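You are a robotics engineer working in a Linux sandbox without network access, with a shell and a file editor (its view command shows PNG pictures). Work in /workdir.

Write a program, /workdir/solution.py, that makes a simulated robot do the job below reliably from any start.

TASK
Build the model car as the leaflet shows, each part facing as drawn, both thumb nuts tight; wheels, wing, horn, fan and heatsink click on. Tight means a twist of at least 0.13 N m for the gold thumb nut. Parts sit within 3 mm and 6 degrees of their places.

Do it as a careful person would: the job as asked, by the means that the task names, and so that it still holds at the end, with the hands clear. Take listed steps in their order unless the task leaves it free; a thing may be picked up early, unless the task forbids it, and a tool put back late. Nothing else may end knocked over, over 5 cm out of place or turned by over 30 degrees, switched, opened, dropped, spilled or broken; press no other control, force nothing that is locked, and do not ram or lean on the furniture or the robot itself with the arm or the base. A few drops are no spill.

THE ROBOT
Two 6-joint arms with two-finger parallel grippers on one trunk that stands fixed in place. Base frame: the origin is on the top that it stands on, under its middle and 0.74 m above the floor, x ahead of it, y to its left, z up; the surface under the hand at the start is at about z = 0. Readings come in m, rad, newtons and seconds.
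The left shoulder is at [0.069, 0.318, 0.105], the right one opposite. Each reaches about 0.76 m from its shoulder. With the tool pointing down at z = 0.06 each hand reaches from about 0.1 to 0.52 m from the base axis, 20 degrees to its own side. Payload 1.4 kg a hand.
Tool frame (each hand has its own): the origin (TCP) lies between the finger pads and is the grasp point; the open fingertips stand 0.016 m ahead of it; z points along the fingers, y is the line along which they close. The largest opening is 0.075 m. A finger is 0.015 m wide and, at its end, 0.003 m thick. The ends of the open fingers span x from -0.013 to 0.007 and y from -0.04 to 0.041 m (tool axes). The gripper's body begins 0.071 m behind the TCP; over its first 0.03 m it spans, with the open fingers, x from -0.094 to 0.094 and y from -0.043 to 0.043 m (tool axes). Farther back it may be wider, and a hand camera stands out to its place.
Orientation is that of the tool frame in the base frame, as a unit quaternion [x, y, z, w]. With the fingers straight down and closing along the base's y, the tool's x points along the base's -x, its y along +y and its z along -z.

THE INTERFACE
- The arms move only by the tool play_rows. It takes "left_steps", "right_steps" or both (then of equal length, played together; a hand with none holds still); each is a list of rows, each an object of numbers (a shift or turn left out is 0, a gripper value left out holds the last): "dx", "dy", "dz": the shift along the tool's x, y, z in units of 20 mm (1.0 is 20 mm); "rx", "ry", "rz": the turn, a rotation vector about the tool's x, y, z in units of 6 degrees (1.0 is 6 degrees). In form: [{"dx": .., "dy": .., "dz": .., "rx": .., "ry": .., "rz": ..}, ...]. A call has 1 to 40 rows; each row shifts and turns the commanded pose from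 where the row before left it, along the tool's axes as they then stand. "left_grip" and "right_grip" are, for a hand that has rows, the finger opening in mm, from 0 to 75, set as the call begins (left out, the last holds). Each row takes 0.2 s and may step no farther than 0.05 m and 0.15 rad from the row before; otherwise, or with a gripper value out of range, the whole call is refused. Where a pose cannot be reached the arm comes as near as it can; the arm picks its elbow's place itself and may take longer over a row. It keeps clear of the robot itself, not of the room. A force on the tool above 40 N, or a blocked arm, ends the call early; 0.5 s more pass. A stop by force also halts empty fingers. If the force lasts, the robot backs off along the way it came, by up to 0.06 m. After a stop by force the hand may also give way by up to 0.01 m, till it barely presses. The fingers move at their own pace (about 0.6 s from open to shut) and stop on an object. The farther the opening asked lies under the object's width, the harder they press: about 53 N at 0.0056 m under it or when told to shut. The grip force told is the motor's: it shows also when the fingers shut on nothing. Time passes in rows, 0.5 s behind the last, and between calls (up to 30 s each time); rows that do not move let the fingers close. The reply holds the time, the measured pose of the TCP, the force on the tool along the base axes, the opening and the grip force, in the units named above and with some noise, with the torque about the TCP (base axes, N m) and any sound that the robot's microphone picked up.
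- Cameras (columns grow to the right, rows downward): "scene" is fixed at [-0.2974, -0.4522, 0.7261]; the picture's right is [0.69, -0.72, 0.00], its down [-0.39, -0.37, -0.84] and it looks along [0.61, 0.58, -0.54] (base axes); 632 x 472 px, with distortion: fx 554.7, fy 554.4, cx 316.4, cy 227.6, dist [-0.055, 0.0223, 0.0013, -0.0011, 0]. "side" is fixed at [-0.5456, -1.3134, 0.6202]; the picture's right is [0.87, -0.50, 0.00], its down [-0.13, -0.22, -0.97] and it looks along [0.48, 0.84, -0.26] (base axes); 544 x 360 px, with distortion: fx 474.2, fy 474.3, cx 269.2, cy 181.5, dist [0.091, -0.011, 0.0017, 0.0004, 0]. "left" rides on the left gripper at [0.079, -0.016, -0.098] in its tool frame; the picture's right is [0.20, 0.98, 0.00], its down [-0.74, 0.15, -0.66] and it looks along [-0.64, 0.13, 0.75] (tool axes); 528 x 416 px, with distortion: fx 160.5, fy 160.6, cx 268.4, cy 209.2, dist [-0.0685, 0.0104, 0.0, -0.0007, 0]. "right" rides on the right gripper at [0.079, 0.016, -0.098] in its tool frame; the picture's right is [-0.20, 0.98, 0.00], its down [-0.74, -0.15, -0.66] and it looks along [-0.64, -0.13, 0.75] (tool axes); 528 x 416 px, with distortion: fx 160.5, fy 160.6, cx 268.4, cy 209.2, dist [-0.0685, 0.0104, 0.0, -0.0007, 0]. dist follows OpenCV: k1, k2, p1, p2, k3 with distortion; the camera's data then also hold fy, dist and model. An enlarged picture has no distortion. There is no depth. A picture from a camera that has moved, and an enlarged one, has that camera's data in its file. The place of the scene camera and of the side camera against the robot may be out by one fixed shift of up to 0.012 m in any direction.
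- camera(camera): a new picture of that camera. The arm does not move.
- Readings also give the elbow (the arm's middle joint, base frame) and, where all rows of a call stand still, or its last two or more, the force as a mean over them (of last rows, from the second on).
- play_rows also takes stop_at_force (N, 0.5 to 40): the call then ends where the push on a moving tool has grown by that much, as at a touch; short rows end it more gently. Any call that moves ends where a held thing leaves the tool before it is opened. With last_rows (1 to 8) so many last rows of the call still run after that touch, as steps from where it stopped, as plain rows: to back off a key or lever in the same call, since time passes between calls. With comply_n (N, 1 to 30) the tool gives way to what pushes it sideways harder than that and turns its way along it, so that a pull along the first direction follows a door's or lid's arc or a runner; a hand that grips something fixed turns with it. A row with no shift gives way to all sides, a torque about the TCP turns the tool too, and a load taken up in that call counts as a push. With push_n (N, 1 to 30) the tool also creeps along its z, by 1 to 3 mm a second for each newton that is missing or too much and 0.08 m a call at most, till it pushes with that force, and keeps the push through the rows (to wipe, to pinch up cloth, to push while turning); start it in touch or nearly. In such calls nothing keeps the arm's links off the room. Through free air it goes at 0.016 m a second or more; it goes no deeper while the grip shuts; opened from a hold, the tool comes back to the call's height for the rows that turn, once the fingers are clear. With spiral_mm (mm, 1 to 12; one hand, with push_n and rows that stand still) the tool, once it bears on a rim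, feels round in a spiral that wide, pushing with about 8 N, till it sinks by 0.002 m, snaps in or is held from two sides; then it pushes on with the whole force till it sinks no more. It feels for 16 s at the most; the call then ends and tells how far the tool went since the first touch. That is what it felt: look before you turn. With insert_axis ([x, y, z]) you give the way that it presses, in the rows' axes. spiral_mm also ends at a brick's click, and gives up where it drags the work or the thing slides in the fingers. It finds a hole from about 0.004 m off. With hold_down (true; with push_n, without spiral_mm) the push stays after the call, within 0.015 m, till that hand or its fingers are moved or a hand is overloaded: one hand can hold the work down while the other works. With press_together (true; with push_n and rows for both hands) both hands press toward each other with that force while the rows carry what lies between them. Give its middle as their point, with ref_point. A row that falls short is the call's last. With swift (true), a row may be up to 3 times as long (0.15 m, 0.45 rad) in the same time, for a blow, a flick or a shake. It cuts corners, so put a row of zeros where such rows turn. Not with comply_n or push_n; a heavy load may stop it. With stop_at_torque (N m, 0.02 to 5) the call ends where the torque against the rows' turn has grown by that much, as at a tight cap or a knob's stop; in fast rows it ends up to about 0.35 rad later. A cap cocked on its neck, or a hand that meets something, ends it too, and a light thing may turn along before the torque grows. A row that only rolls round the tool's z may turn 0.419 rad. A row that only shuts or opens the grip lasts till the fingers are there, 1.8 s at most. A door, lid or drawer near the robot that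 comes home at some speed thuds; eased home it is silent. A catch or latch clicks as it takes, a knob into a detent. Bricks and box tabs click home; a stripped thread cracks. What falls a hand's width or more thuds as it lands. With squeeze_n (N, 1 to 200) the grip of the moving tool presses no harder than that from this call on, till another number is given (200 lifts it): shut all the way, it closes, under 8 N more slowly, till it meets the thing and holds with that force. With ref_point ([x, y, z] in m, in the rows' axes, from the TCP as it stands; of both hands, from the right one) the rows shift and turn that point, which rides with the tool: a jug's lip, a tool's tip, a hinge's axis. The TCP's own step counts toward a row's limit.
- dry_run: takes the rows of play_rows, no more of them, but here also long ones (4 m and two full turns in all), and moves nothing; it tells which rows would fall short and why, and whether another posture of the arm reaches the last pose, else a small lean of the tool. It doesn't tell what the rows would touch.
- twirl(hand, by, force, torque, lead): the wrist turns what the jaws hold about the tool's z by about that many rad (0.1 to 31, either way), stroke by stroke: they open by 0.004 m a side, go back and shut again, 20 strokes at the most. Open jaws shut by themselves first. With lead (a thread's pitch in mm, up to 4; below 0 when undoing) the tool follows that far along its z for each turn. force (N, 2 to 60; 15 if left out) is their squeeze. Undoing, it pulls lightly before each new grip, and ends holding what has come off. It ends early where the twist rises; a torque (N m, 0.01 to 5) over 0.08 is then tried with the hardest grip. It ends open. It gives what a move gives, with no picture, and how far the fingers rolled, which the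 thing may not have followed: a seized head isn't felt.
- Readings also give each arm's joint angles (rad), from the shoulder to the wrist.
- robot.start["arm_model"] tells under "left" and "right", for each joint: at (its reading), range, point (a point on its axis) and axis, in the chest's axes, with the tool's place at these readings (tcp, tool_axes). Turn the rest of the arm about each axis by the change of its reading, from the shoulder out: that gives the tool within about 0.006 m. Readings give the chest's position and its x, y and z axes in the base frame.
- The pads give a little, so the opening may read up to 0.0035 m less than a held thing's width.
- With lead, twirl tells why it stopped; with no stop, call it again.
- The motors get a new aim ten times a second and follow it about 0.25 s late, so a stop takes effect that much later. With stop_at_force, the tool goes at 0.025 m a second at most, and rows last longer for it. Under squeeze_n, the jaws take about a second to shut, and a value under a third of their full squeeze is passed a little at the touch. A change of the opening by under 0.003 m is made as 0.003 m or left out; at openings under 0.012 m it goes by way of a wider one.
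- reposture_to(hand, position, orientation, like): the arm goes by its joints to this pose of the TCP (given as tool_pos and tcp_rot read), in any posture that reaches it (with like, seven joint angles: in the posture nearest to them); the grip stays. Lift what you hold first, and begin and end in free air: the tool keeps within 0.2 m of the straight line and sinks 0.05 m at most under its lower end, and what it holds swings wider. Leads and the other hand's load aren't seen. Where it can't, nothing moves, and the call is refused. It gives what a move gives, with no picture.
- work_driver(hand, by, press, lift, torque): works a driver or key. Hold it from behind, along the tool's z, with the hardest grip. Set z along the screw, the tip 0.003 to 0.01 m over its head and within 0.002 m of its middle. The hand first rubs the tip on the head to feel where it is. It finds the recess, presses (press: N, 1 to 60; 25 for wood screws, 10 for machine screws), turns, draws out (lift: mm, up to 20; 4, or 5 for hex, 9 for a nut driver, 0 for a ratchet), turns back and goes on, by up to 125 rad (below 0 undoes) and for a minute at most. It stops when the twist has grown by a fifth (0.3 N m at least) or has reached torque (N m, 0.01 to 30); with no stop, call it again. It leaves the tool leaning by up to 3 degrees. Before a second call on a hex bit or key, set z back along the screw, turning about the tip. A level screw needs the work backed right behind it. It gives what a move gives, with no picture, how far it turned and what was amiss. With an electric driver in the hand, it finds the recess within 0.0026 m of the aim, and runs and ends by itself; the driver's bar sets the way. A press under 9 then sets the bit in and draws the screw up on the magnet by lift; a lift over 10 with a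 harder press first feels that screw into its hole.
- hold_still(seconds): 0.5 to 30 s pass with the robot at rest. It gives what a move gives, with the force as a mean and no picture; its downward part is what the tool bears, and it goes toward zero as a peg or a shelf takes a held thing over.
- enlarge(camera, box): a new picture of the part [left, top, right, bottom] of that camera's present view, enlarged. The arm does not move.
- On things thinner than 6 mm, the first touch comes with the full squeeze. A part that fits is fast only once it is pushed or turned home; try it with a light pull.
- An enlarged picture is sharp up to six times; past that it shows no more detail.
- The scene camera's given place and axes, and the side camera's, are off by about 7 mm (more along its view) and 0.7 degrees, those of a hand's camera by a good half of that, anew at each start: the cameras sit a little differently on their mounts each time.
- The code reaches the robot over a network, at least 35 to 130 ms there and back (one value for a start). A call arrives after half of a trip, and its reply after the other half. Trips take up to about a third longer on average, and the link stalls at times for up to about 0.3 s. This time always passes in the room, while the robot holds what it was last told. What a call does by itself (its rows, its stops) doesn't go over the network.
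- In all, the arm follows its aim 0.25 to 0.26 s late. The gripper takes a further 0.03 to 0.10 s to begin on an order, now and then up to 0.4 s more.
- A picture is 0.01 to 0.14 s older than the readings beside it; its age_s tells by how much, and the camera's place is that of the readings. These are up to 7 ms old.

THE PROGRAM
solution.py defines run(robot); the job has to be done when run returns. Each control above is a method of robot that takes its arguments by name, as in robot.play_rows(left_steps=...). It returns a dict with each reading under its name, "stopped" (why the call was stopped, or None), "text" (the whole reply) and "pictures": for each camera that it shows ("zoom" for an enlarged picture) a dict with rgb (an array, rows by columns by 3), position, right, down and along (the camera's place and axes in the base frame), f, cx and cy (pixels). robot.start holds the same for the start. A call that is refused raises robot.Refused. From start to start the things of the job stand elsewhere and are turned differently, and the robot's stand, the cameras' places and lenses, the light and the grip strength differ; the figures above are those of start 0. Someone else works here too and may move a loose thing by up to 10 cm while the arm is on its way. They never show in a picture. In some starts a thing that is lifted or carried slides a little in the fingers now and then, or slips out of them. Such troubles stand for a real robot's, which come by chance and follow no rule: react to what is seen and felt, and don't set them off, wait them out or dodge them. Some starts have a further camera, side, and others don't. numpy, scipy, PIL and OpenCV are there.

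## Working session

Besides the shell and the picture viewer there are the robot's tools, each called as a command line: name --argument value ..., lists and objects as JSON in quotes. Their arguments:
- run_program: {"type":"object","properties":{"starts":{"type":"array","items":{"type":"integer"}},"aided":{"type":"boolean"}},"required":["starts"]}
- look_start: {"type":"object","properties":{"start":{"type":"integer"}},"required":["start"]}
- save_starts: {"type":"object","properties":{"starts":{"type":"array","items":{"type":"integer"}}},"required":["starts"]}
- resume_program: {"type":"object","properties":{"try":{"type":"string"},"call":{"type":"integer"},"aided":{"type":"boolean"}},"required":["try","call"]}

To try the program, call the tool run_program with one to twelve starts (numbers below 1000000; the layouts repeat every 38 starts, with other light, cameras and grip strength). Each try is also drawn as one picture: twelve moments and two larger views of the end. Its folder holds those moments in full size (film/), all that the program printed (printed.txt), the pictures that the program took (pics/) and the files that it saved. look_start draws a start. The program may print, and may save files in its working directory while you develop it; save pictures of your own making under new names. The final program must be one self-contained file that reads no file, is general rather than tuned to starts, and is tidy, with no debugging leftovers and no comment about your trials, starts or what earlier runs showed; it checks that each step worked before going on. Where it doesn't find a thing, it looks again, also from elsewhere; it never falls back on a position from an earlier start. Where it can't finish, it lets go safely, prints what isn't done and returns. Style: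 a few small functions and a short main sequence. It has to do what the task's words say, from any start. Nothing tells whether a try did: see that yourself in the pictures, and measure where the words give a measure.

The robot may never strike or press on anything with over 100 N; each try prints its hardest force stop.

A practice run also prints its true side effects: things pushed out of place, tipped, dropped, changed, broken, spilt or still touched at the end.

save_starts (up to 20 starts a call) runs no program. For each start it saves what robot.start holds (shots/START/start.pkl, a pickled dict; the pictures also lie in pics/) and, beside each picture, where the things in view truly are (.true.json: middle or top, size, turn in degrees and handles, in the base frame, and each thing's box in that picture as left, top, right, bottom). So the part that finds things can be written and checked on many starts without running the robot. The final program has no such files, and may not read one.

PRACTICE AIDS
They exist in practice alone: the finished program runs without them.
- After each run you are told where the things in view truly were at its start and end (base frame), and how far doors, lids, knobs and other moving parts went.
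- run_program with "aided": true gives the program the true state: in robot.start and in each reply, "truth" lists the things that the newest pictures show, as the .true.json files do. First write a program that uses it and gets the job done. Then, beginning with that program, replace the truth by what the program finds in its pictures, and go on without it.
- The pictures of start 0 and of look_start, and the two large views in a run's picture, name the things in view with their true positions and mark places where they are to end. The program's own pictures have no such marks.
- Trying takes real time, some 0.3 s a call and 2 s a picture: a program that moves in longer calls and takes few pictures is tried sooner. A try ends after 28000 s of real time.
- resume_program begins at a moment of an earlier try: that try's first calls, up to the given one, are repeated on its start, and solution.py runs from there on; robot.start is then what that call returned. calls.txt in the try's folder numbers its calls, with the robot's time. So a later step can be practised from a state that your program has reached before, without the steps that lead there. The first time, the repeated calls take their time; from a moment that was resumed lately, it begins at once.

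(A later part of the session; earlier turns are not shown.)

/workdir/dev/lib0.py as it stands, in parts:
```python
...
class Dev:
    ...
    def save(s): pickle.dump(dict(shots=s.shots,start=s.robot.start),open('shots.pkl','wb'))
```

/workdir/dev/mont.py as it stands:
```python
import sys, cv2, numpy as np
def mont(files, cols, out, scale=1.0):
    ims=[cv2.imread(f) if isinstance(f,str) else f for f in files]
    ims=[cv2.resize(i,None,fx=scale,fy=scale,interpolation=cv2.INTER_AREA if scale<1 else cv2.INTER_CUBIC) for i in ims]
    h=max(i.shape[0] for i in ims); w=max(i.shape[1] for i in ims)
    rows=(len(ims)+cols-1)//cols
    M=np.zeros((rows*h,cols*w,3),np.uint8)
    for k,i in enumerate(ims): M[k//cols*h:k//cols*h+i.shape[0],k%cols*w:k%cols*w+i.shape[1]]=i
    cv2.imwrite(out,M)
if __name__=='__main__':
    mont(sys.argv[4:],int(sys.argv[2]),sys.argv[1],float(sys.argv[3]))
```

```bash
cd /workdir; sed -n 60,173p dev/src/30_models.py; ls runs/057_start312/pics | tail -400 | tr '\n' ' ' | cut -c1-4000
```

```text
    """A part of the kit. Its own frame lies in its underside; it goes home along that frame's -z.

    seat: its pose on the car. folds: in how many turns about z it looks the same. grips: (point, closing axis, width).
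    entry: how far from its seat it first meets the car. fastening: how it is made fast. tints: the colours that give it away.
    slot: its pose in a rack. drop: how far from its seat it may be let go. lean: how far the hand may tilt there.
    caught: how near its seat it has surely entered. sighted: how often it is tried by sight alone, before its depth is felt.
    play: how far aside it may be left, as its seat then centres it. spare: a second place in its rack."""

    def __init__(self, name, solids, seat, folds, grips, entry, fastening, tints, slot=None, drop=0, lean=180, caught=None, sighted=1,
                 play=4, spare=None):
        self.name, self.body, self.seat, self.entry, self.fastening = name, Body(solids), seat, entry, fastening
        self.caught, self.thin, self.sighted = caught or entry - min(4, entry / 3), self.body.high[0] < 7, sighted
        self.tints, self.slot, self.drop, self.folds = tints.split(), slot, drop, turn("z", np.arange(folds) * 2 * np.pi / folds)
        self.pose, self.lost_at, self.skin, self.frame = slot, None, self.body.skin(9), 12 + 1.1 * min(self.body.radius, 55)
        self.remedies = itertools.cycle(REMEDIES[fastening].split())
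        self.stuck = self.placed = self.fast = self.fitted = False
        self.body.name = name  #DEV
        self.grips, self.lean, self.play, self.spare = grips, lean, play, spare
        self.find_grasps([0], 12)

    def find_grasps(self, skews, pace):
        """Lists the poses of the hand on the part. Fingers that close on it askew can only take it to another place on the bench."""
        rows = []
        for (point, axis, width), flip, pitch, depth, skew in itertools.product(self.grips, (0, np.pi), rad(np.arange(0, 360, pace)), (6, 10, 13), rad(skews)):
            frame = turn("z", np.pi / 2) if axis == "x" else HERE if axis == "y" else turn("x", np.arctan2(axis[2], axis[1]))
            frame = turn("z", skew) @ frame @ turn("y", pitch) @ turn("z", flip)
            if (flip == 0 or len(self.folds) % 2 or any(point[:2])) and not (skew and frame[2, 2] > -0.4):
                awkward = (np.arccos(-frame[2, 2]) / 0.8) ** 2 + (depth - 6) ** 2 / 30 + norm(point[:2]) / 15 + 12 * np.sqrt(abs(skew))
                rows.append((shift(*point) @ frame @ shift(3 - 0.4 * depth, 0, -depth), width, awkward + max(0, width - 53) / 2.5, skew))
        grasps, widths, awkward, skews = (np.array(column, float) for column in zip(*rows))
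        fits = np.zeros(len(rows), bool)
        for wider in range(14):
            untried = ~fits & (widths < 68) & ((skews != 0) | (wider == 0))
            hands = carry(grasps[untried] @ shift(z=[[0], [-8]]), hand_at(widths[untried] + 3))
            fits[untried] = clearance([(self.body, HERE)], hands, HAND_BALLS[:, 3]).min((0, 2)) > 0
            widths[~fits] += 3
        self.grasps, self.widths, self.awkward, self.skews = grasps[fits], widths[fits], awkward[fits], skews[fits]
        steepness = unit(carry(self.grasps, [(79, 0, -98)])[:, 0])[:, 2]  # of the camera's view; a level one tells no depth
        self.blind = np.maximum(0, 7 - 18 * steepness) * (3 if self.fastening == "click" else self.slot is None)
        self.final = (-self.grasps[:, 2, 2] > np.cos(rad(self.lean + 1))) & (self.skews == 0)

    @property
    def middle(self):
        return carry(self.pose, [self.body.middle])[0]

    @property
    def racked(self):
        return self.slot is not None and gap(self.pose, self.slot)[0] < 25 and self.pose[:3, 2] @ self.slot[:3, 2] > 0.9

    def lose(self, place):
        self.pose, self.lost_at, self.placed = None, place, False


def heatsink():
    def arch(y):
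        return np.sqrt(19.6 ** 2 - y ** 2) - 11.4

    fins = [solid for y in np.arange(-3.5, 4) * 3.98 for solid in box(0, y, 30, 1.4, arch(y) - 1, 17, "blue")]
    ys = np.linspace(-14.6, 14.6, 5)
    return fins + [solid for a, b in zip(ys, ys[1:]) for solid in along_x(
        [(a, arch(a) - 1.5), (b, arch(b) - 1.5), (b, arch(b)), (a, arch(a))], -15, 15, "blue")]


def kit():
    """The parts in the leaflet's order."""
    servo = filleted(1, box(0, 0, 20, 40, 0, 28, "black")) + box(0, 0, 20.3, 40.3, 8.5, 20, "red") + rod(0, 10, 3, 28, 34, "gold")
    controller = filleted(1.2, box(0, 0, 34, 40, 0, 20, "green")) + rim(0, 0, 29, 29, [(0, 20), (0, 22), (2.4, 24), (2.4, 20)], "green")
    motor = box(0, 0, 40, 30, 0, 14, "black") + across(0, 26, rod(0, 0, 18, -25, 25, "steel") + rod(0, 0, 16, 25, 27.5, "black")
                                                       + rod(0, 0, 1.5, -34, -25, "steel") + rod(0, 0, 8, -41, -34, "gold"))
    battery = filleted(2, box(0, 0, 46, 94, 0, 24, "orange")) + box(0, 0, 37, 86.5, 24, 24.1, "black")
    corner = np.array([(14, 12), (12, 14), (-12, 14), (-14, 12)])
    fan = prism(np.r_[corner, -corner], 0, 12, "black") + hole(0, 0, 12.35, 12, "rotor")
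    horn = rod(0, 0, 8, 0, 11, "purple") + hole(0, 0, 3.4, 11)
    horn += prism(np.array([(-24, -2.4), (-6, -4.4), (-6, 4.4), (-24, 2.4)]), 7.8, 11, "purple")
    side = np.array([(62, -18.5), (62, 6), (41, 17.3), (21, 23.3)])
    bumper = prism(np.r_[side, [(0, 25.2)], side[::-1] * (-1, 1)], 0, 15, "foam") + mirrored(hole(30, 0, 7.5, 15))
    end = 8.5 * np.c_[np.cos(np.linspace(0, np.pi, 7)), np.sin(np.linspace(0, np.pi, 7))] + (0, 60.5)
    strap = prism(np.r_[end, -end], 0, 4, "red") + hole(0, 59, 2.9, 4) + hole(0, -59, 2.9, 4)
    nut = rod(0, 0, 6.5, 0, 4.7, "gold") + rod(0, 0, 11, 4.7, 14, "gold") + hole(0, 0, 3, 14)
    wing = box(0, 1.7, 140.6, 37.6, 0, 2.5, "lime") + along_x([(-17, 0), (-18.2, 2.8), (-26.2, 14.4), (-27.8, 13.2)], -70.3, 70.3, "lime")
    wing += mirrored(along_x([(-26.8, 0), (20.4, 0), (20.4, 8), (-1.3, 21.5), (-28.5, 21.5)], 70.3, 72.5, "lime") + hole(25, 0, 3.25, 2.5))
    aerial = rod(0, 0, 2.2, 0, 105.5, "orange") + rod(0, 0, 3, 105.5, 112, "black")
    post = rod(0, 0, 3.42, 0, 70, "blue") + rod(0, 0, 6.45, 47.4, 50.2, "blue")
    wheel = rod(0, 0, 28.6, 0, 2, "black", 29) + rod(0, 0, 29, 2, 23, "black") + rod(0, 0, 29, 23, 25, "black", 28.6)
    wheel += hole(0, 0, 22.15, 0, "white") + hole(0, 0, 22.15, 25, "white")
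    parts = [
        Part("servo", servo, shift(31, 68, DECK), 1, [((0, 0, 19), "x", 20), ((0, 0, 19), "y", 40)], 8, "", "dark red"),
        Part("receiver", filleted(1.5, box(0, 0, 26, 36, 0, 17, "yellow")), shift(31, 14, DECK), 2,
             [((0, 0, 12.5), "x", 26), ((0, 0, 12.5), "y", 36)], 8, "", "yellow", drop=2),
        Part("speed controller", controller, shift(31, -42, DECK), 2, [((0, 0, 15), "x", 34), ((0, 0, 15), "y", 40)], 8, "", "green"),
        Part("motor", motor, shift(2, -126, DECK), 1, [((0, 0, 26), "y", 36), ((0, 0, 32), "x", 52.5)], 8, "", "grey yellow dark",
             caught=2.5),
        Part("battery", battery, shift(-28, -7, DECK), 2, [((0, y, 15), "x", 46) for y in (0, 14, 30)], 8, "", "orange dark"),
        Part("fan", fan, shift(31, -42, DECK + 20), 4, [((0, 0, 10), "x", 28)], 4, "click", "dark orange"),
        Part("horn", horn, shift(31, 78, DECK + 28), 1, [((0, 0, 7), "y", 16)], 6, "click", "purple", caught=3, sighted=0),
        Part("heatsink", heatsink(), shift(2, -126, DECK + 37.3), 2, [((0, 0, 11), "x", 30), ((0, 0, 10), "y", 29.2)], 7, "click", "blue",
             drop=3, sighted=3, play=1.2),
        Part("bumper", bumper, shift(0, 160, DECK), 1, [((0, 3.3, 8), "y", 43.7)], 14, "", "grey dark"),
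        Part("strap", strap, shift(-28, -7, DECK + 24), 2, [((0, y, 3), "x", 17) for y in (0, 56)], 15, "", "red", shift(-145, 0, 10), 4)]
    parts += [Part("thumb nut", nut, shift(-28, y, DECK + 27.4), 24, [((0, 0, 9.5), "y", 22)], 11, "thread", "yellow", lean=0) for y in (52, -66)]
    parts += [Part("wing", wing, shift(0, -188, DECK + 62), 1, [((0, -22.8, 9), (0, 4, 3), 2.2), ((71.4, -10, 13), "x", 2.2), ((-71.4, -10, 13), "x", 2.2)],
                   8, "poke", "lime", lean=35.5),
              Part("aerial", aerial, shift(46, -82, DECK), 24, [((0, 0, z), "y", 4.4) for z in (50, 70, 90)], 16, "", "orange",
                   shift(85, 260, 5), sighted=0, play=0)]
    parts += [Part("body post", post, shift(x, 160, DECK), 24, [((0, 0, z), "y", 6.9) for z in (35, 65)], 14, "", "blue",
                   shift(85, y, 5), sighted=0, play=0) for x, y in ((30, 310), (-30, 360))]
    for out, x in (-1, 50), (1, 130):
        facing = turn("y", out * np.pi / 2)
        parts += [Part("wheel", wheel, shift(out * 65.3, y, AXLE) @ facing, 24, [((24, 0, 12.5), (0, 0, 1), 25), ((0, 0, 12.5), "y", 58)],
                       15, "pinch", "dark", shift(x - out * 12.5, slot, 34) @ facing, 5, caught=7.5, sighted=5,
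                       spare=shift(37.5, -291, 34) @ facing if out > 0 else None) for y, slot in ((FRONT, -291), (REAR, -360))]
    return parts


1926_zoom.json 1926_zoom.png 1930_zoom.json 1930_zoom.png 193_right.json 193_right.png 1947_zoom.json 1947_zoom.png 1951_zoom.json 1951_zoom.png 1954_zoom.json 1954_zoom.png 1960_zoom.json 1960_zoom.png 1961_zoom.json 1961_zoom.png 1966_zoom.json 1966_zoom.png 1967_zoom.json 1967_zoom.png 196_right.json 196_right.png 1975_zoom.json 1975_zoom.png 1980_zoom.json 1980_zoom.png 1986_zoom.json 1986_zoom.png 2003_zoom.json 2003_zoom.png 2008_zoom.json 2008_zoom.png 200_right.json 200_right.png 2010_zoom.json 2010_zoom.png 2014_zoom.json 2014_zoom.png 2018_zoom.json 2018_zoom.png 201_zoom.json 201_zoom.png 2031_zoom.json 2031_zoom.png 2035_zoom.json 2035_zoom.png 2039_zoom.json 2039_zoom.png 2054_zoom.json 2054_zoom.png 2058_zoom.json 2058_zoom.png 2061_zoom.json 2061_zoom.png 2066_zoom.json 2066_zoom.png 2067_zoom.json 2067_zoom.png 206_left.json 206_left.png 2072_zoom.json 2072_zoom.png 2073_zoom.json 2073_zoom.png 2083_zoom.json 2083_zoom.png 2088_zoom.json 2088_zoom.png 2090_zoom.json 2090_zoom.png 2107_zoom.json 2107_zoom.png 210_zoom.json 210_zoom.png 2112_zoom.json 2112_zoom.png 2114_zoom.json 2114_zoom.png 2118_zoom.json 2118_zoom.png 2120_zoom.json 2120_zoom.png 2128_zoom.json 2128_zoom.png 2132_zoom.json 2132_zoom.png 2135_zoom.json 2135_zoom.png 2146_zoom.json 2146_zoom.png 214_zoom.json 214_zoom.png 221_zoom.json 221_zoom.png 222_zoom.json 222_zoom.png 225_zoom.json 225_zoom.png 226_zoom.json 226_zoom.png 238_zoom.json 238_zoom.png 240_zoom.json 240_zoom.png 255_zoom.json 255_zoom.png 262_zoom.json 262_zoom.png 272_zoom.json 272_zoom.png 275_zoom.json 275_zoom.png 283_zoom.json 283_zoom.png 294_left.json 294_left.png 295_zoom.json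 295_zoom.png 301_zoom.json 301_zoom.png 307_zoom.json 307_zoom.png 317_zoom.json 317_zoom.png 318_zoom.json 318_zoom.png 320_zoom.json 320_zoom.png 337_zoom.json 337_zoom.png 341_left.json 341_left.png 342_zoom.json 342_zoom.png 347_zoom.json 347_zoom.png 353_zoom.json 353_zoom.png 362_zoom.json 362_zoom.png 363_zoom.json 363_zoom.png 366_zoom.json 366_zoom.png 374_left.json 374_left.png 375_zoom.json 375_zoom.png 380_zoom.json 380_zoom.png 387_zoom.json 387_zoom.png 395_zoom.json 395_zoom.png 403_left.json 403_left.png 404_zoom.json 404_zoom.png 405_zoom.json 405_zoom.png 412_zoom.json 412_zoom.png 415_zoom.json 415_zoom.png 424_zoom.json 424_zoom.png 425_zoom.json 425_zoom.png 427_zoom.json 427_zoom.png 445_zoom.json 445_zoom.png 449_zoom.json 449_zoom.png 456_zoom.json 456_zoom.png 459_zoom.json 459_zoom.png 460_zoom.json 460_zoom.png 470_zoom.json 470_zoom.png 483_right.json 483_right.png 484_zoom.json 484_zoom.png 493_zoom.json 493_zoom.png 499_zoom.json 499_zoom.png 504_zoom.json 504_zoom.png 507_zoom.json 507_zoom.png 508_zoom.json 508_zoom.png 517_zoom.json 517_zoom.png 528_left.json 528_left.png 529_zoom.json 529_zoom.png 530_zoom.json 530_zoom.png 537_zoom.json 537_zoom.png 541_zoom.json 541_zoom.png 547_zoom.json 547_zoom.png 550_zoom.json 550_zoom.png 551_zoom.json 551_zoom.png 560_zoom.json 560_zoom.png 571_left.json 571_left.png 572_zoom.json 572_zoom.png 573_zoom.json 573_zoom.png 576_left.json 576_left.png 577_zoom.json 577_zoom.png 580_zoom.json 580_zoom.png 588_zoom.json 588_zoom.png 593_zoom.json 593_zoom.png 599_zoom.json 599_zoom.png 602_zoom.json 602_zoom.png 603_zoom.json 603_zoom.png 610_zoom.json 610_zoom.png 623_right.json 623_right.png 624_zoom.json 624_zoom.png 627_right.json 627_right.png 628_zoom.json 628_zoom.png 633_zoom.json 633_zoom.png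 637_zoom.json 637_zoom.png 640_left.json 640_left.png 641_zoom.json 641_zoom.png 648_zoom.json 648_zoom.png 654_zoom.json 654_zoom.png 660_zoom.json 660_zoom.png 663_zoom.json 663_zoom.png 664_zoom.json 664_zoom.png 673_zoom.json 673_zoom.png 683_left.json 683_left.png 684_zoom.json 684_zoom.png 691_zoom.json 691_zoom.png 697_zoom.json 697_zoom.png 704_zoom.json 704_zoom.png 708_zoom.json 708_zoom.png 709_zoom.json 709_zoom.png 718_zoom.json 718_zoom.png 729_left.json 729_left.png 730_zoom.json 730_zoom.png 737_zoom.json 737_zoom
```

View /workdir/runs/057_start312/film.png

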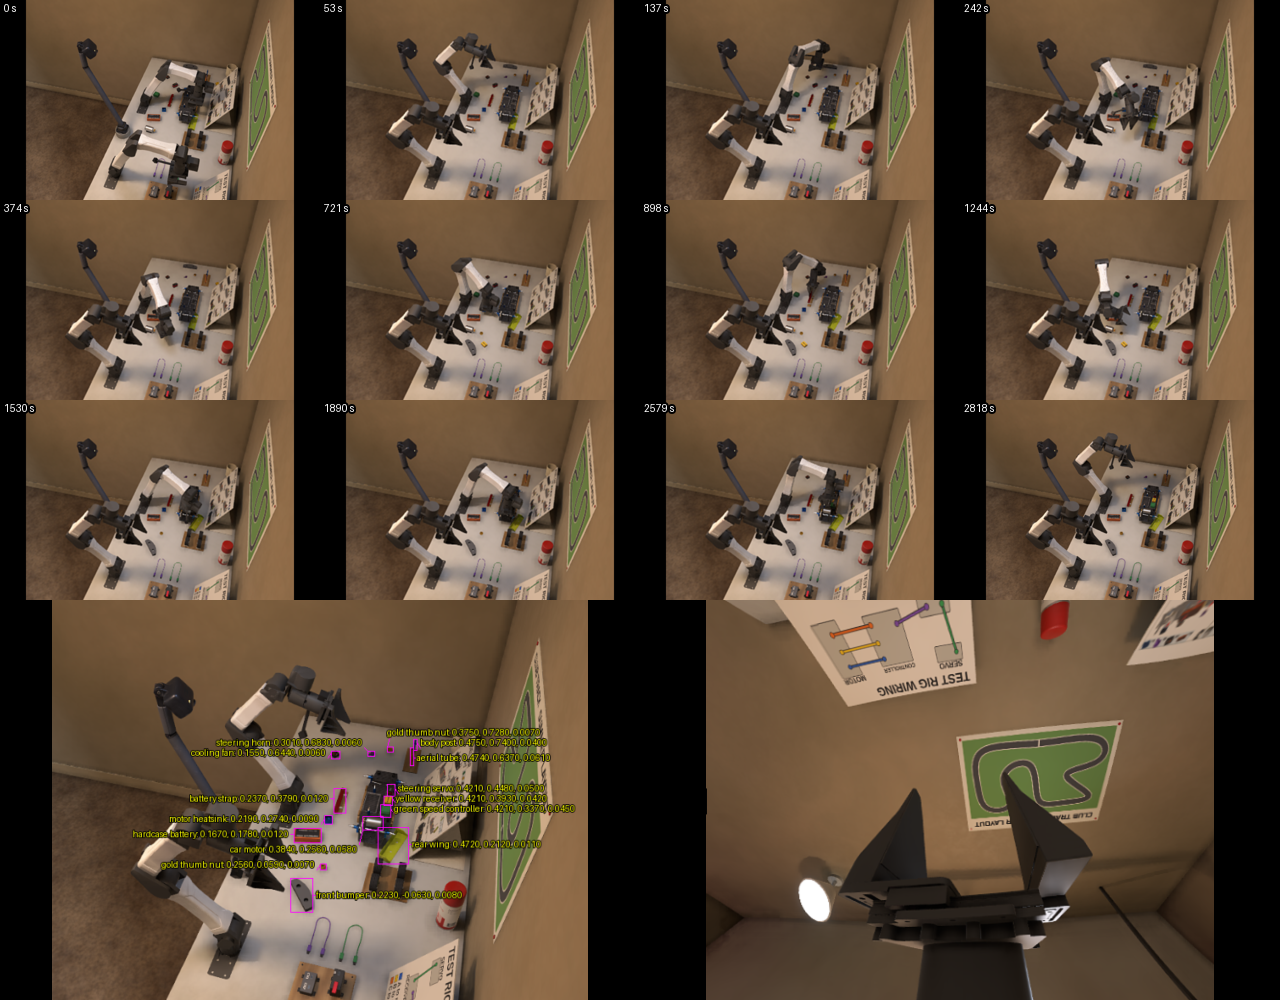

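```bash
cd /workdir/runs/057_start312; export OMP_NUM_THREADS=1; awk '$2>1330' calls.txt | head -3; ls pics/*zoom.png | sed 's/pics\///' | sort -n | awk -F_ '$1>1880' | tr '\n' ' '; python3 ../../dev/mont.py /tmp/a.png 5 0.5 $(ls pics/*zoom.png | sed 's/pics\///' | sort -n | awk -F_ '$1>2030' | sed 's/^/pics\//' | head -25); python3 -c "
from PIL import Image; print(Image.open('/tmp/a.png').size)"
```

```text
837 1331.3 s play_rows
838 1332.9 s play_rows
839 1333.8 s play_rows
1884_zoom.png 1888_zoom.png 1901_zoom.png 1905_zoom.png 1910_zoom.png 1922_zoom.png 1926_zoom.png 1930_zoom.png 1947_zoom.png 1951_zoom.png 1954_zoom.png 1960_zoom.png 1961_zoom.png 1966_zoom.png 1967_zoom.png 1975_zoom.png 1980_zoom.png 1986_zoom.png 2003_zoom.png 2008_zoom.png 2010_zoom.png 2014_zoom.png 2018_zoom.png 2031_zoom.png 2035_zoom.png 2039_zoom.png 2054_zoom.png 2058_zoom.png 2061_zoom.png 2066_zoom.png 2067_zoom.png 2072_zoom.png 2073_zoom.png 2083_zoom.png 2088_zoom.png 2090_zoom.png 2107_zoom.png 2112_zoom.png 2114_zoom.png 2118_zoom.png 2120_zoom.png 2128_zoom.png 2132_zoom.png 2135_zoom.png 2146_zoom.png (1320, 1050)
```

View /tmp/a.png

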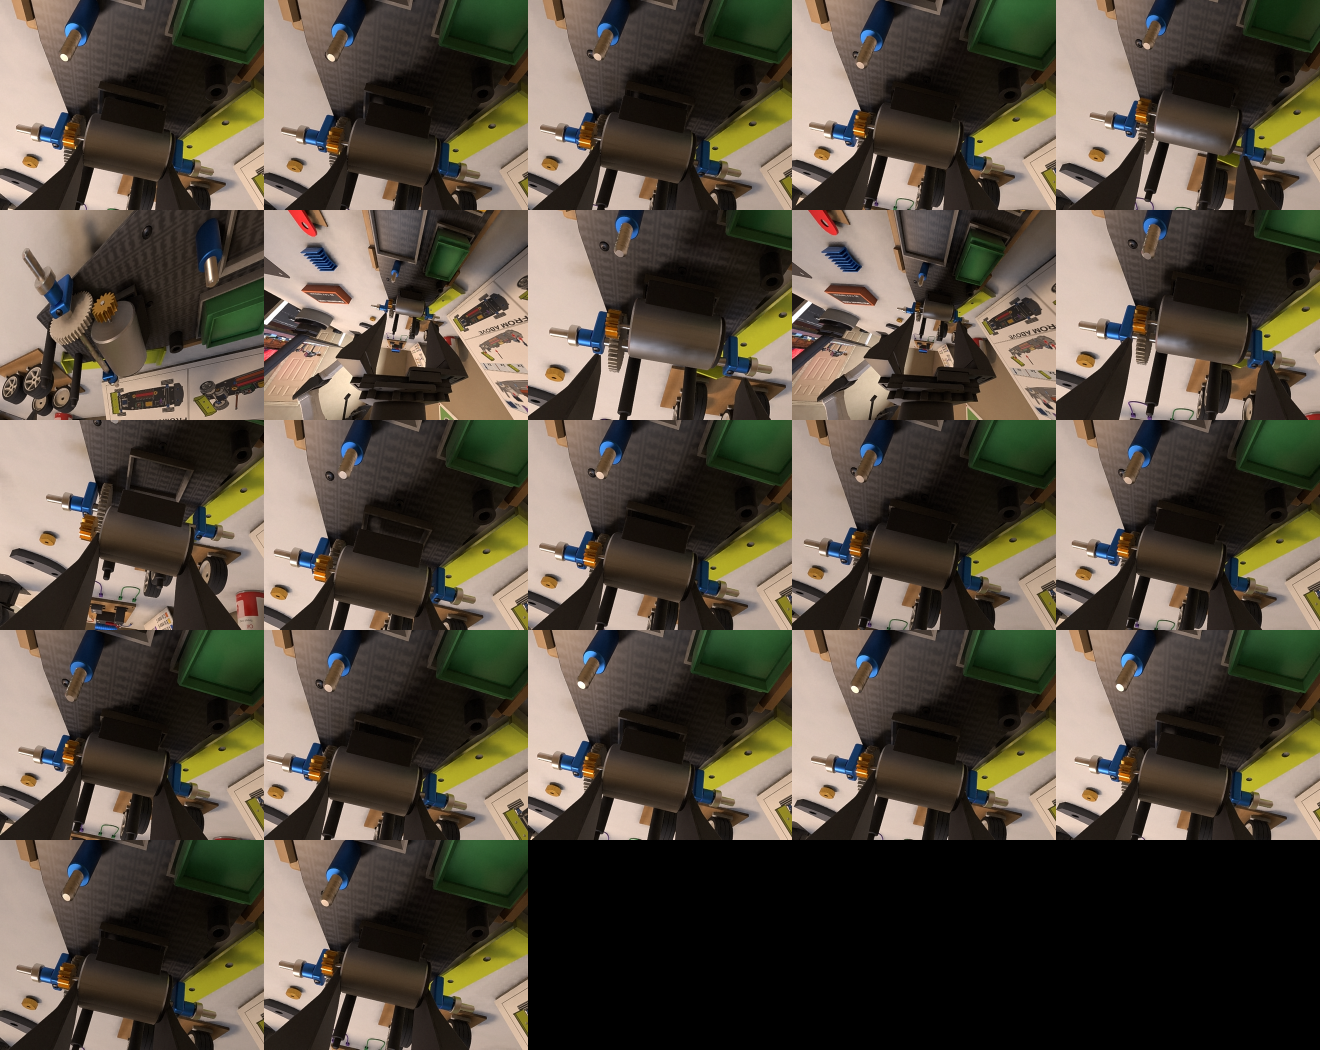

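```bash
cd /workdir/runs/057_start312; export OMP_NUM_THREADS=1; python3 - <<'E'
from PIL import Image
import numpy as np
ims=[]
for n in ['2039','2058','2061','2073','2090','2146']:
    a=np.asarray(Image.open(f'pics/{n}_zoom.png').convert('RGB')).astype(float)/255
    ims.append((a**0.5*255).astype('uint8'))
print([i.shape for i in ims])
Image.fromarray(np.vstack([np.hstack(ims[:3]),np.hstack(ims[3:])])).save('/tmp/a.png')
E
cat /workdir/dev/src/45_dev.py; cat /workdir/dev/full; cat /workdir/dev/at; sed -n 1,58p /workdir/dev/src/30_models.py | cut -c1-220
```

```text
[(419, 528, 3), (419, 528, 3), (419, 528, 3), (419, 528, 3), (419, 528, 3), (419, 528, 3)]
import time, os, pickle  #DEV
np.set_printoptions(precision=2, suppress=True, linewidth=220)  #DEV
DEG, DEVS = np.array([1, 1, 1, 57.296, 57.296, 57.296]), dict(n=0, t=0, calls=0, file=None, save=True)  #DEV
def log(*a):  #DEV
    if DEVS["file"] is None: DEVS["file"] = open("log.txt", "w") if "runs" in os.getcwd() else __import__("sys").stdout  #DEV
    __import__("builtins").print(f"[{DEVS['calls']} t{DEVS['t']:.0f} c{time.process_time():.0f}]", *[round(float(x), 2) if isinstance(x, (float, np.floating)) else x for x in a], file=DEVS["file"], flush=True)  #DEV
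def show(tag, picture, body=None, pose=None, others=(), more=()):  #DEV
    if not DEVS["save"]: return  #DEV
    im = (255 * (picture.rgb[..., ::-1] / 255.) ** .75).astype(np.uint8).copy()  #DEV
    for (b, p, ot), col in zip(([(body, pose, others)] if body else []) + list(more), [(0, 255, 0), (255, 0, 255), (0, 255, 255)] * 9):  #DEV
        o = Outline(picture, b, p, ot, 4)  #DEV
        for u in o.pixels: im[int(round(u[1])), int(round(u[0]))] = col  #DEV
    DEVS["n"] += 1; name = f"v{DEVS['n']:03d}_{tag}".replace(" ", "_"); cv2.putText(im, name, (3, 12), 0, .42, (0, 255, 255), 1); cv2.imwrite(name + ".jpg", im, [1, 92])  #DEV
    pickle.dump(dict(png=cv2.imencode(".png", picture.rgb)[1], pose=picture.pose, lens=picture.lens, focal=picture.focal, centre=picture.centre, at=pose, extra=[(k if k else b, q) for b, q in others for k in [{id(TABLE): 'TABLE', id(CHASSIS): 'CHASSIS', id(RACKS): 'RACKS', id(ROD_RACK): 'ROD_RACK', id(ROOM): 'ROOM', id(LEAFLET): 'LEAFLET'}.get(id(b), getattr(b, 'name', None))]]), open(name + ".pkl", "wb"))  #DEV
def note_reply(arm, options, before=None, chunk=None):  #DEV
    if DEVS['save'] and before is not None: pickle.dump(dict(call=DEVS['calls'], arm=arm.name, before=before, cmd=solve(chunk), q=arm.q, options=options, load=arm.load and arm.load.name, force=arm.reply[arm.name + '_contact_force'], stopped=arm.reply['stopped']), open('trace.pkl', 'ab'))  #DEV
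    r = arm.reply; DEVS["t"] = r["time_s"]  #DEV
    odd = [l for l in r["text"].split("\n") if l and not l.startswith(("left_", "right_", "time_s", "chest", "left joints", "right joints", "stops so far"))]  #DEV
    if odd or r["stopped"]: log("  NOTE", arm.name, r["stopped"], odd, "F", r[arm.name + "_contact_force"])  #DEV
def note_settle(arm, goal):  #DEV
    if DEVS.get("settle"): log("    settle", (arm.tool - goal)[:3, 3], gap(arm.tool, goal)[1])  #DEV
def checkpoint(cell, tag):  #DEV
    if DEVS["save"]: pickle.dump(cell, open(f"ck{DEVS['calls']:04d}_{tag}.pkl".replace(" ", "_"), "wb"))  #DEV
#!/bin/bash
# freezes the present build for a batch and writes a wrapper that runs it whole
cd /workdir; python3 dev/build.py; d=/tmp/frozen/$(date +%H%M%S); mkdir -p $d; cp dev/car.py dev/devrun.py $d; sed -i "s#sys.path.insert(0,'/workdir/dev')#sys.path.append('/workdir/dev')#" $d/devrun.py
cat > solution.py <<F
import sys; sys.path.insert(0,'$d')
from devrun import *
def run(robot): guard(full,robot)
F
#!/bin/bash
# at run from to : log lines between these calls
d=$(ls -d /workdir/runs/*$1* | tail -1)
awk -v a=$2 -v b=$3 '{n=substr($1,2)+0} n>=a && n<=b' $d/log.txt | grep -v "stops so far" | grep -v "${X:-suspect\|\] view \|sight \|direct \|CMP}" | sed 's/  */ /g; s/\[ /[/g; s/ t[0-9]* c[0-9]*\]/]/; s/; the commanded pose.*\] F/ F/' | cut -c1-${W:-140} | head -${N:-50}
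# ---------------------------------------------------------------- the kit and the bench
# The world frame lies on the bench under the middle of the chassis: x away from the robot, y to the car's front.

PAINTS = dict(any=(np.nan,) * 3, skip=(np.nan,) * 3, table=(170, 170, 170), deck=(62, 62, 66), black=(45, 45, 48),
              rim=(135, 137, 145), blue=(25, 90, 165), steel=(np.nan,) * 3, rotor=(np.nan,) * 3, wood=(160, 120, 70), white=(185, 182, 172),
              red=(165, 35, 42), yellow=(205, 165, 40), green=(50, 130, 70), orange=(205, 100, 48), gold=(165, 125, 45),
              purple=(110, 45, 150), lime=(160, 185, 45), foam=(70, 70, 76))
DECK, FRONT, REAR, AXLE, STAND_END = 33.0, 112.0, -155.0, 54.0, -87.0
HERE, UP = np.eye(4), np.array([0, 0, 1.0])
PLATE = np.array([(40, -198), (57.5, -92), (57.5, 91.5), (42, 182), (-42, 182), (-57.5, 91.5), (-57.5, -92), (-40, -198)])


def chassis():
    solids = prism(PLATE, DECK - 2.5, DECK, "deck")
    for bay in (-28, -7, 48, 96), (31, -42, 36, 42), (31, 14, 28, 38), (31, 68, 22, 42), (2, -126, 42, 32):
        solids += rim(*bay, np.add([(0, 0), (0, 5.6), (2.3, 8), (2.3, 0)], (0, DECK)), "rim")
    for y in 52, -66:
        solids += rod(-28, y, 4.8, DECK, DECK + 23.8, "blue") + rod(-28, y, 2.5, DECK + 23.8, DECK + 38.6, "steel")
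    solids += rod(46, -82, 5.7, DECK, DECK + 16.1, "black") + hole(46, -82, 2.75, DECK + 16.1)
    solids += mirrored(rod(30, 160, 6.9, DECK, DECK + 14, "black") + hole(30, 160, 3.75, DECK + 14))
    solids += mirrored(rod(25, -188, 5.3, DECK, DECK + 62, "black") + rod(25, -188, 2.9, DECK + 62, DECK + 70.2, "black"))
    for y in FRONT, REAR:
        solids += mirrored(box(50, y, 6, 15, DECK, DECK + 28, "blue") + across(
            y, AXLE, rod(0, 0, 5.85, 53, 64, "blue") + rod(0, 0, 7.25, 64, 69.7, "steel") + rod(0, 0, 3, 69.7, 85, "steel")))
    solids += across(REAR, AXLE, rod(0, 0, 21.5, -39, -33, "white") + rod(0, 0, 3.4, -47, 47, "steel"))
    solids += mirrored(prism(np.array([(9, 95.9), (47, 99.9), (47, 102.1), (9, 98.1)]), DECK + 8.4, DECK + 10.6, "skip"))
    solids += box(0, FRONT, 94, 11.5, DECK + 10, DECK + 13.4, "black") + box(0, -0.5, 131.3, 174.5, 0, DECK - 3.5, "wood")
    return solids + mirrored(box(62, 70, 8, 30, DECK - 3.5, DECK + 3, "skip") + box(62, -70, 8, 30, DECK - 3.5, DECK + 3, "skip"))


def racks():
    solids = box(90, -326, 150, 135, 0, 4, "wood") + box(-145, 0, 28, 120, 0, 2, "wood")
    solids += [solid for x in (50, 130) for y in (-271, -311, -340, -380) for solid in box(x, y, 28, 5, 4, 12, "white")]
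    return solids + box(-145, 35, 27, 8, 2, 10, "white") + box(-145, -35, 27, 8, 2, 10, "white")


def surroundings():
    """Room that the hands keep out of: the walls, the mug, the can, and the neighbouring job."""
    return (box(403, 0, 100, 2400, 0, 900, "any") + box(0, 560, 1400, 100, 0, 900, "any")
            + rod(265, 420, 42, 0, 102, "any") + box(265, 365, 40, 45, 10, 92, "any") + rod(292, -422, 36, 0, 205, "any")
            + box(-20, -600, 200, 160, 0, 12, "any") + box(-10, -850, 230, 380, 0, 90, "any") + box(240, -850, 240, 440, 0, 330, "any"))


def along_y(outline, half, paint):
    return [Solid(*(np.insert(outline, 1, y, axis=1) for y in (-half, half)), paint)]


LEAFLET = Body(along_y([(143, 0), (353, 0), (353, 260), (293, 260)], 216, "any"))
DRAWINGS = [(15, 16, 175, 16, 14), (25, 99, 125, 76, 26), (160, 99, 260, 76, 22), (295, 99, 395, 76, 22), (25, 183, 125, 162, 26),
            (170, 182, 250, 163, 20), (310, 185, 378, 170, 18), (45, 268, 105, 248, 16), (165, 265, 255, 241, 34), (300, 252, 390, 252, 38)]
TABLE, CHASSIS = Body(box(-50, -300, 820, 1640, -30, -0.01, "table")), Body(chassis())
RACKS, ROOM, UNDER_DECK = Body(racks()), Body(surroundings()), Body(prism(PLATE, -100, 100, "skip"))
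ROD_RACK = Body(box(85, 310, 60, 150, 0, 5, "wood") + [solid for y in (260, 310, 360) for solid in rod(85, y, 8, 5, 22, "wood")])


REMEDIES = {"": "poke poke redo", "click": "redo redo poke", "poke": "poke poke redo", "pinch": "pinch pinch pinch redo", "thread": "screw"}
```

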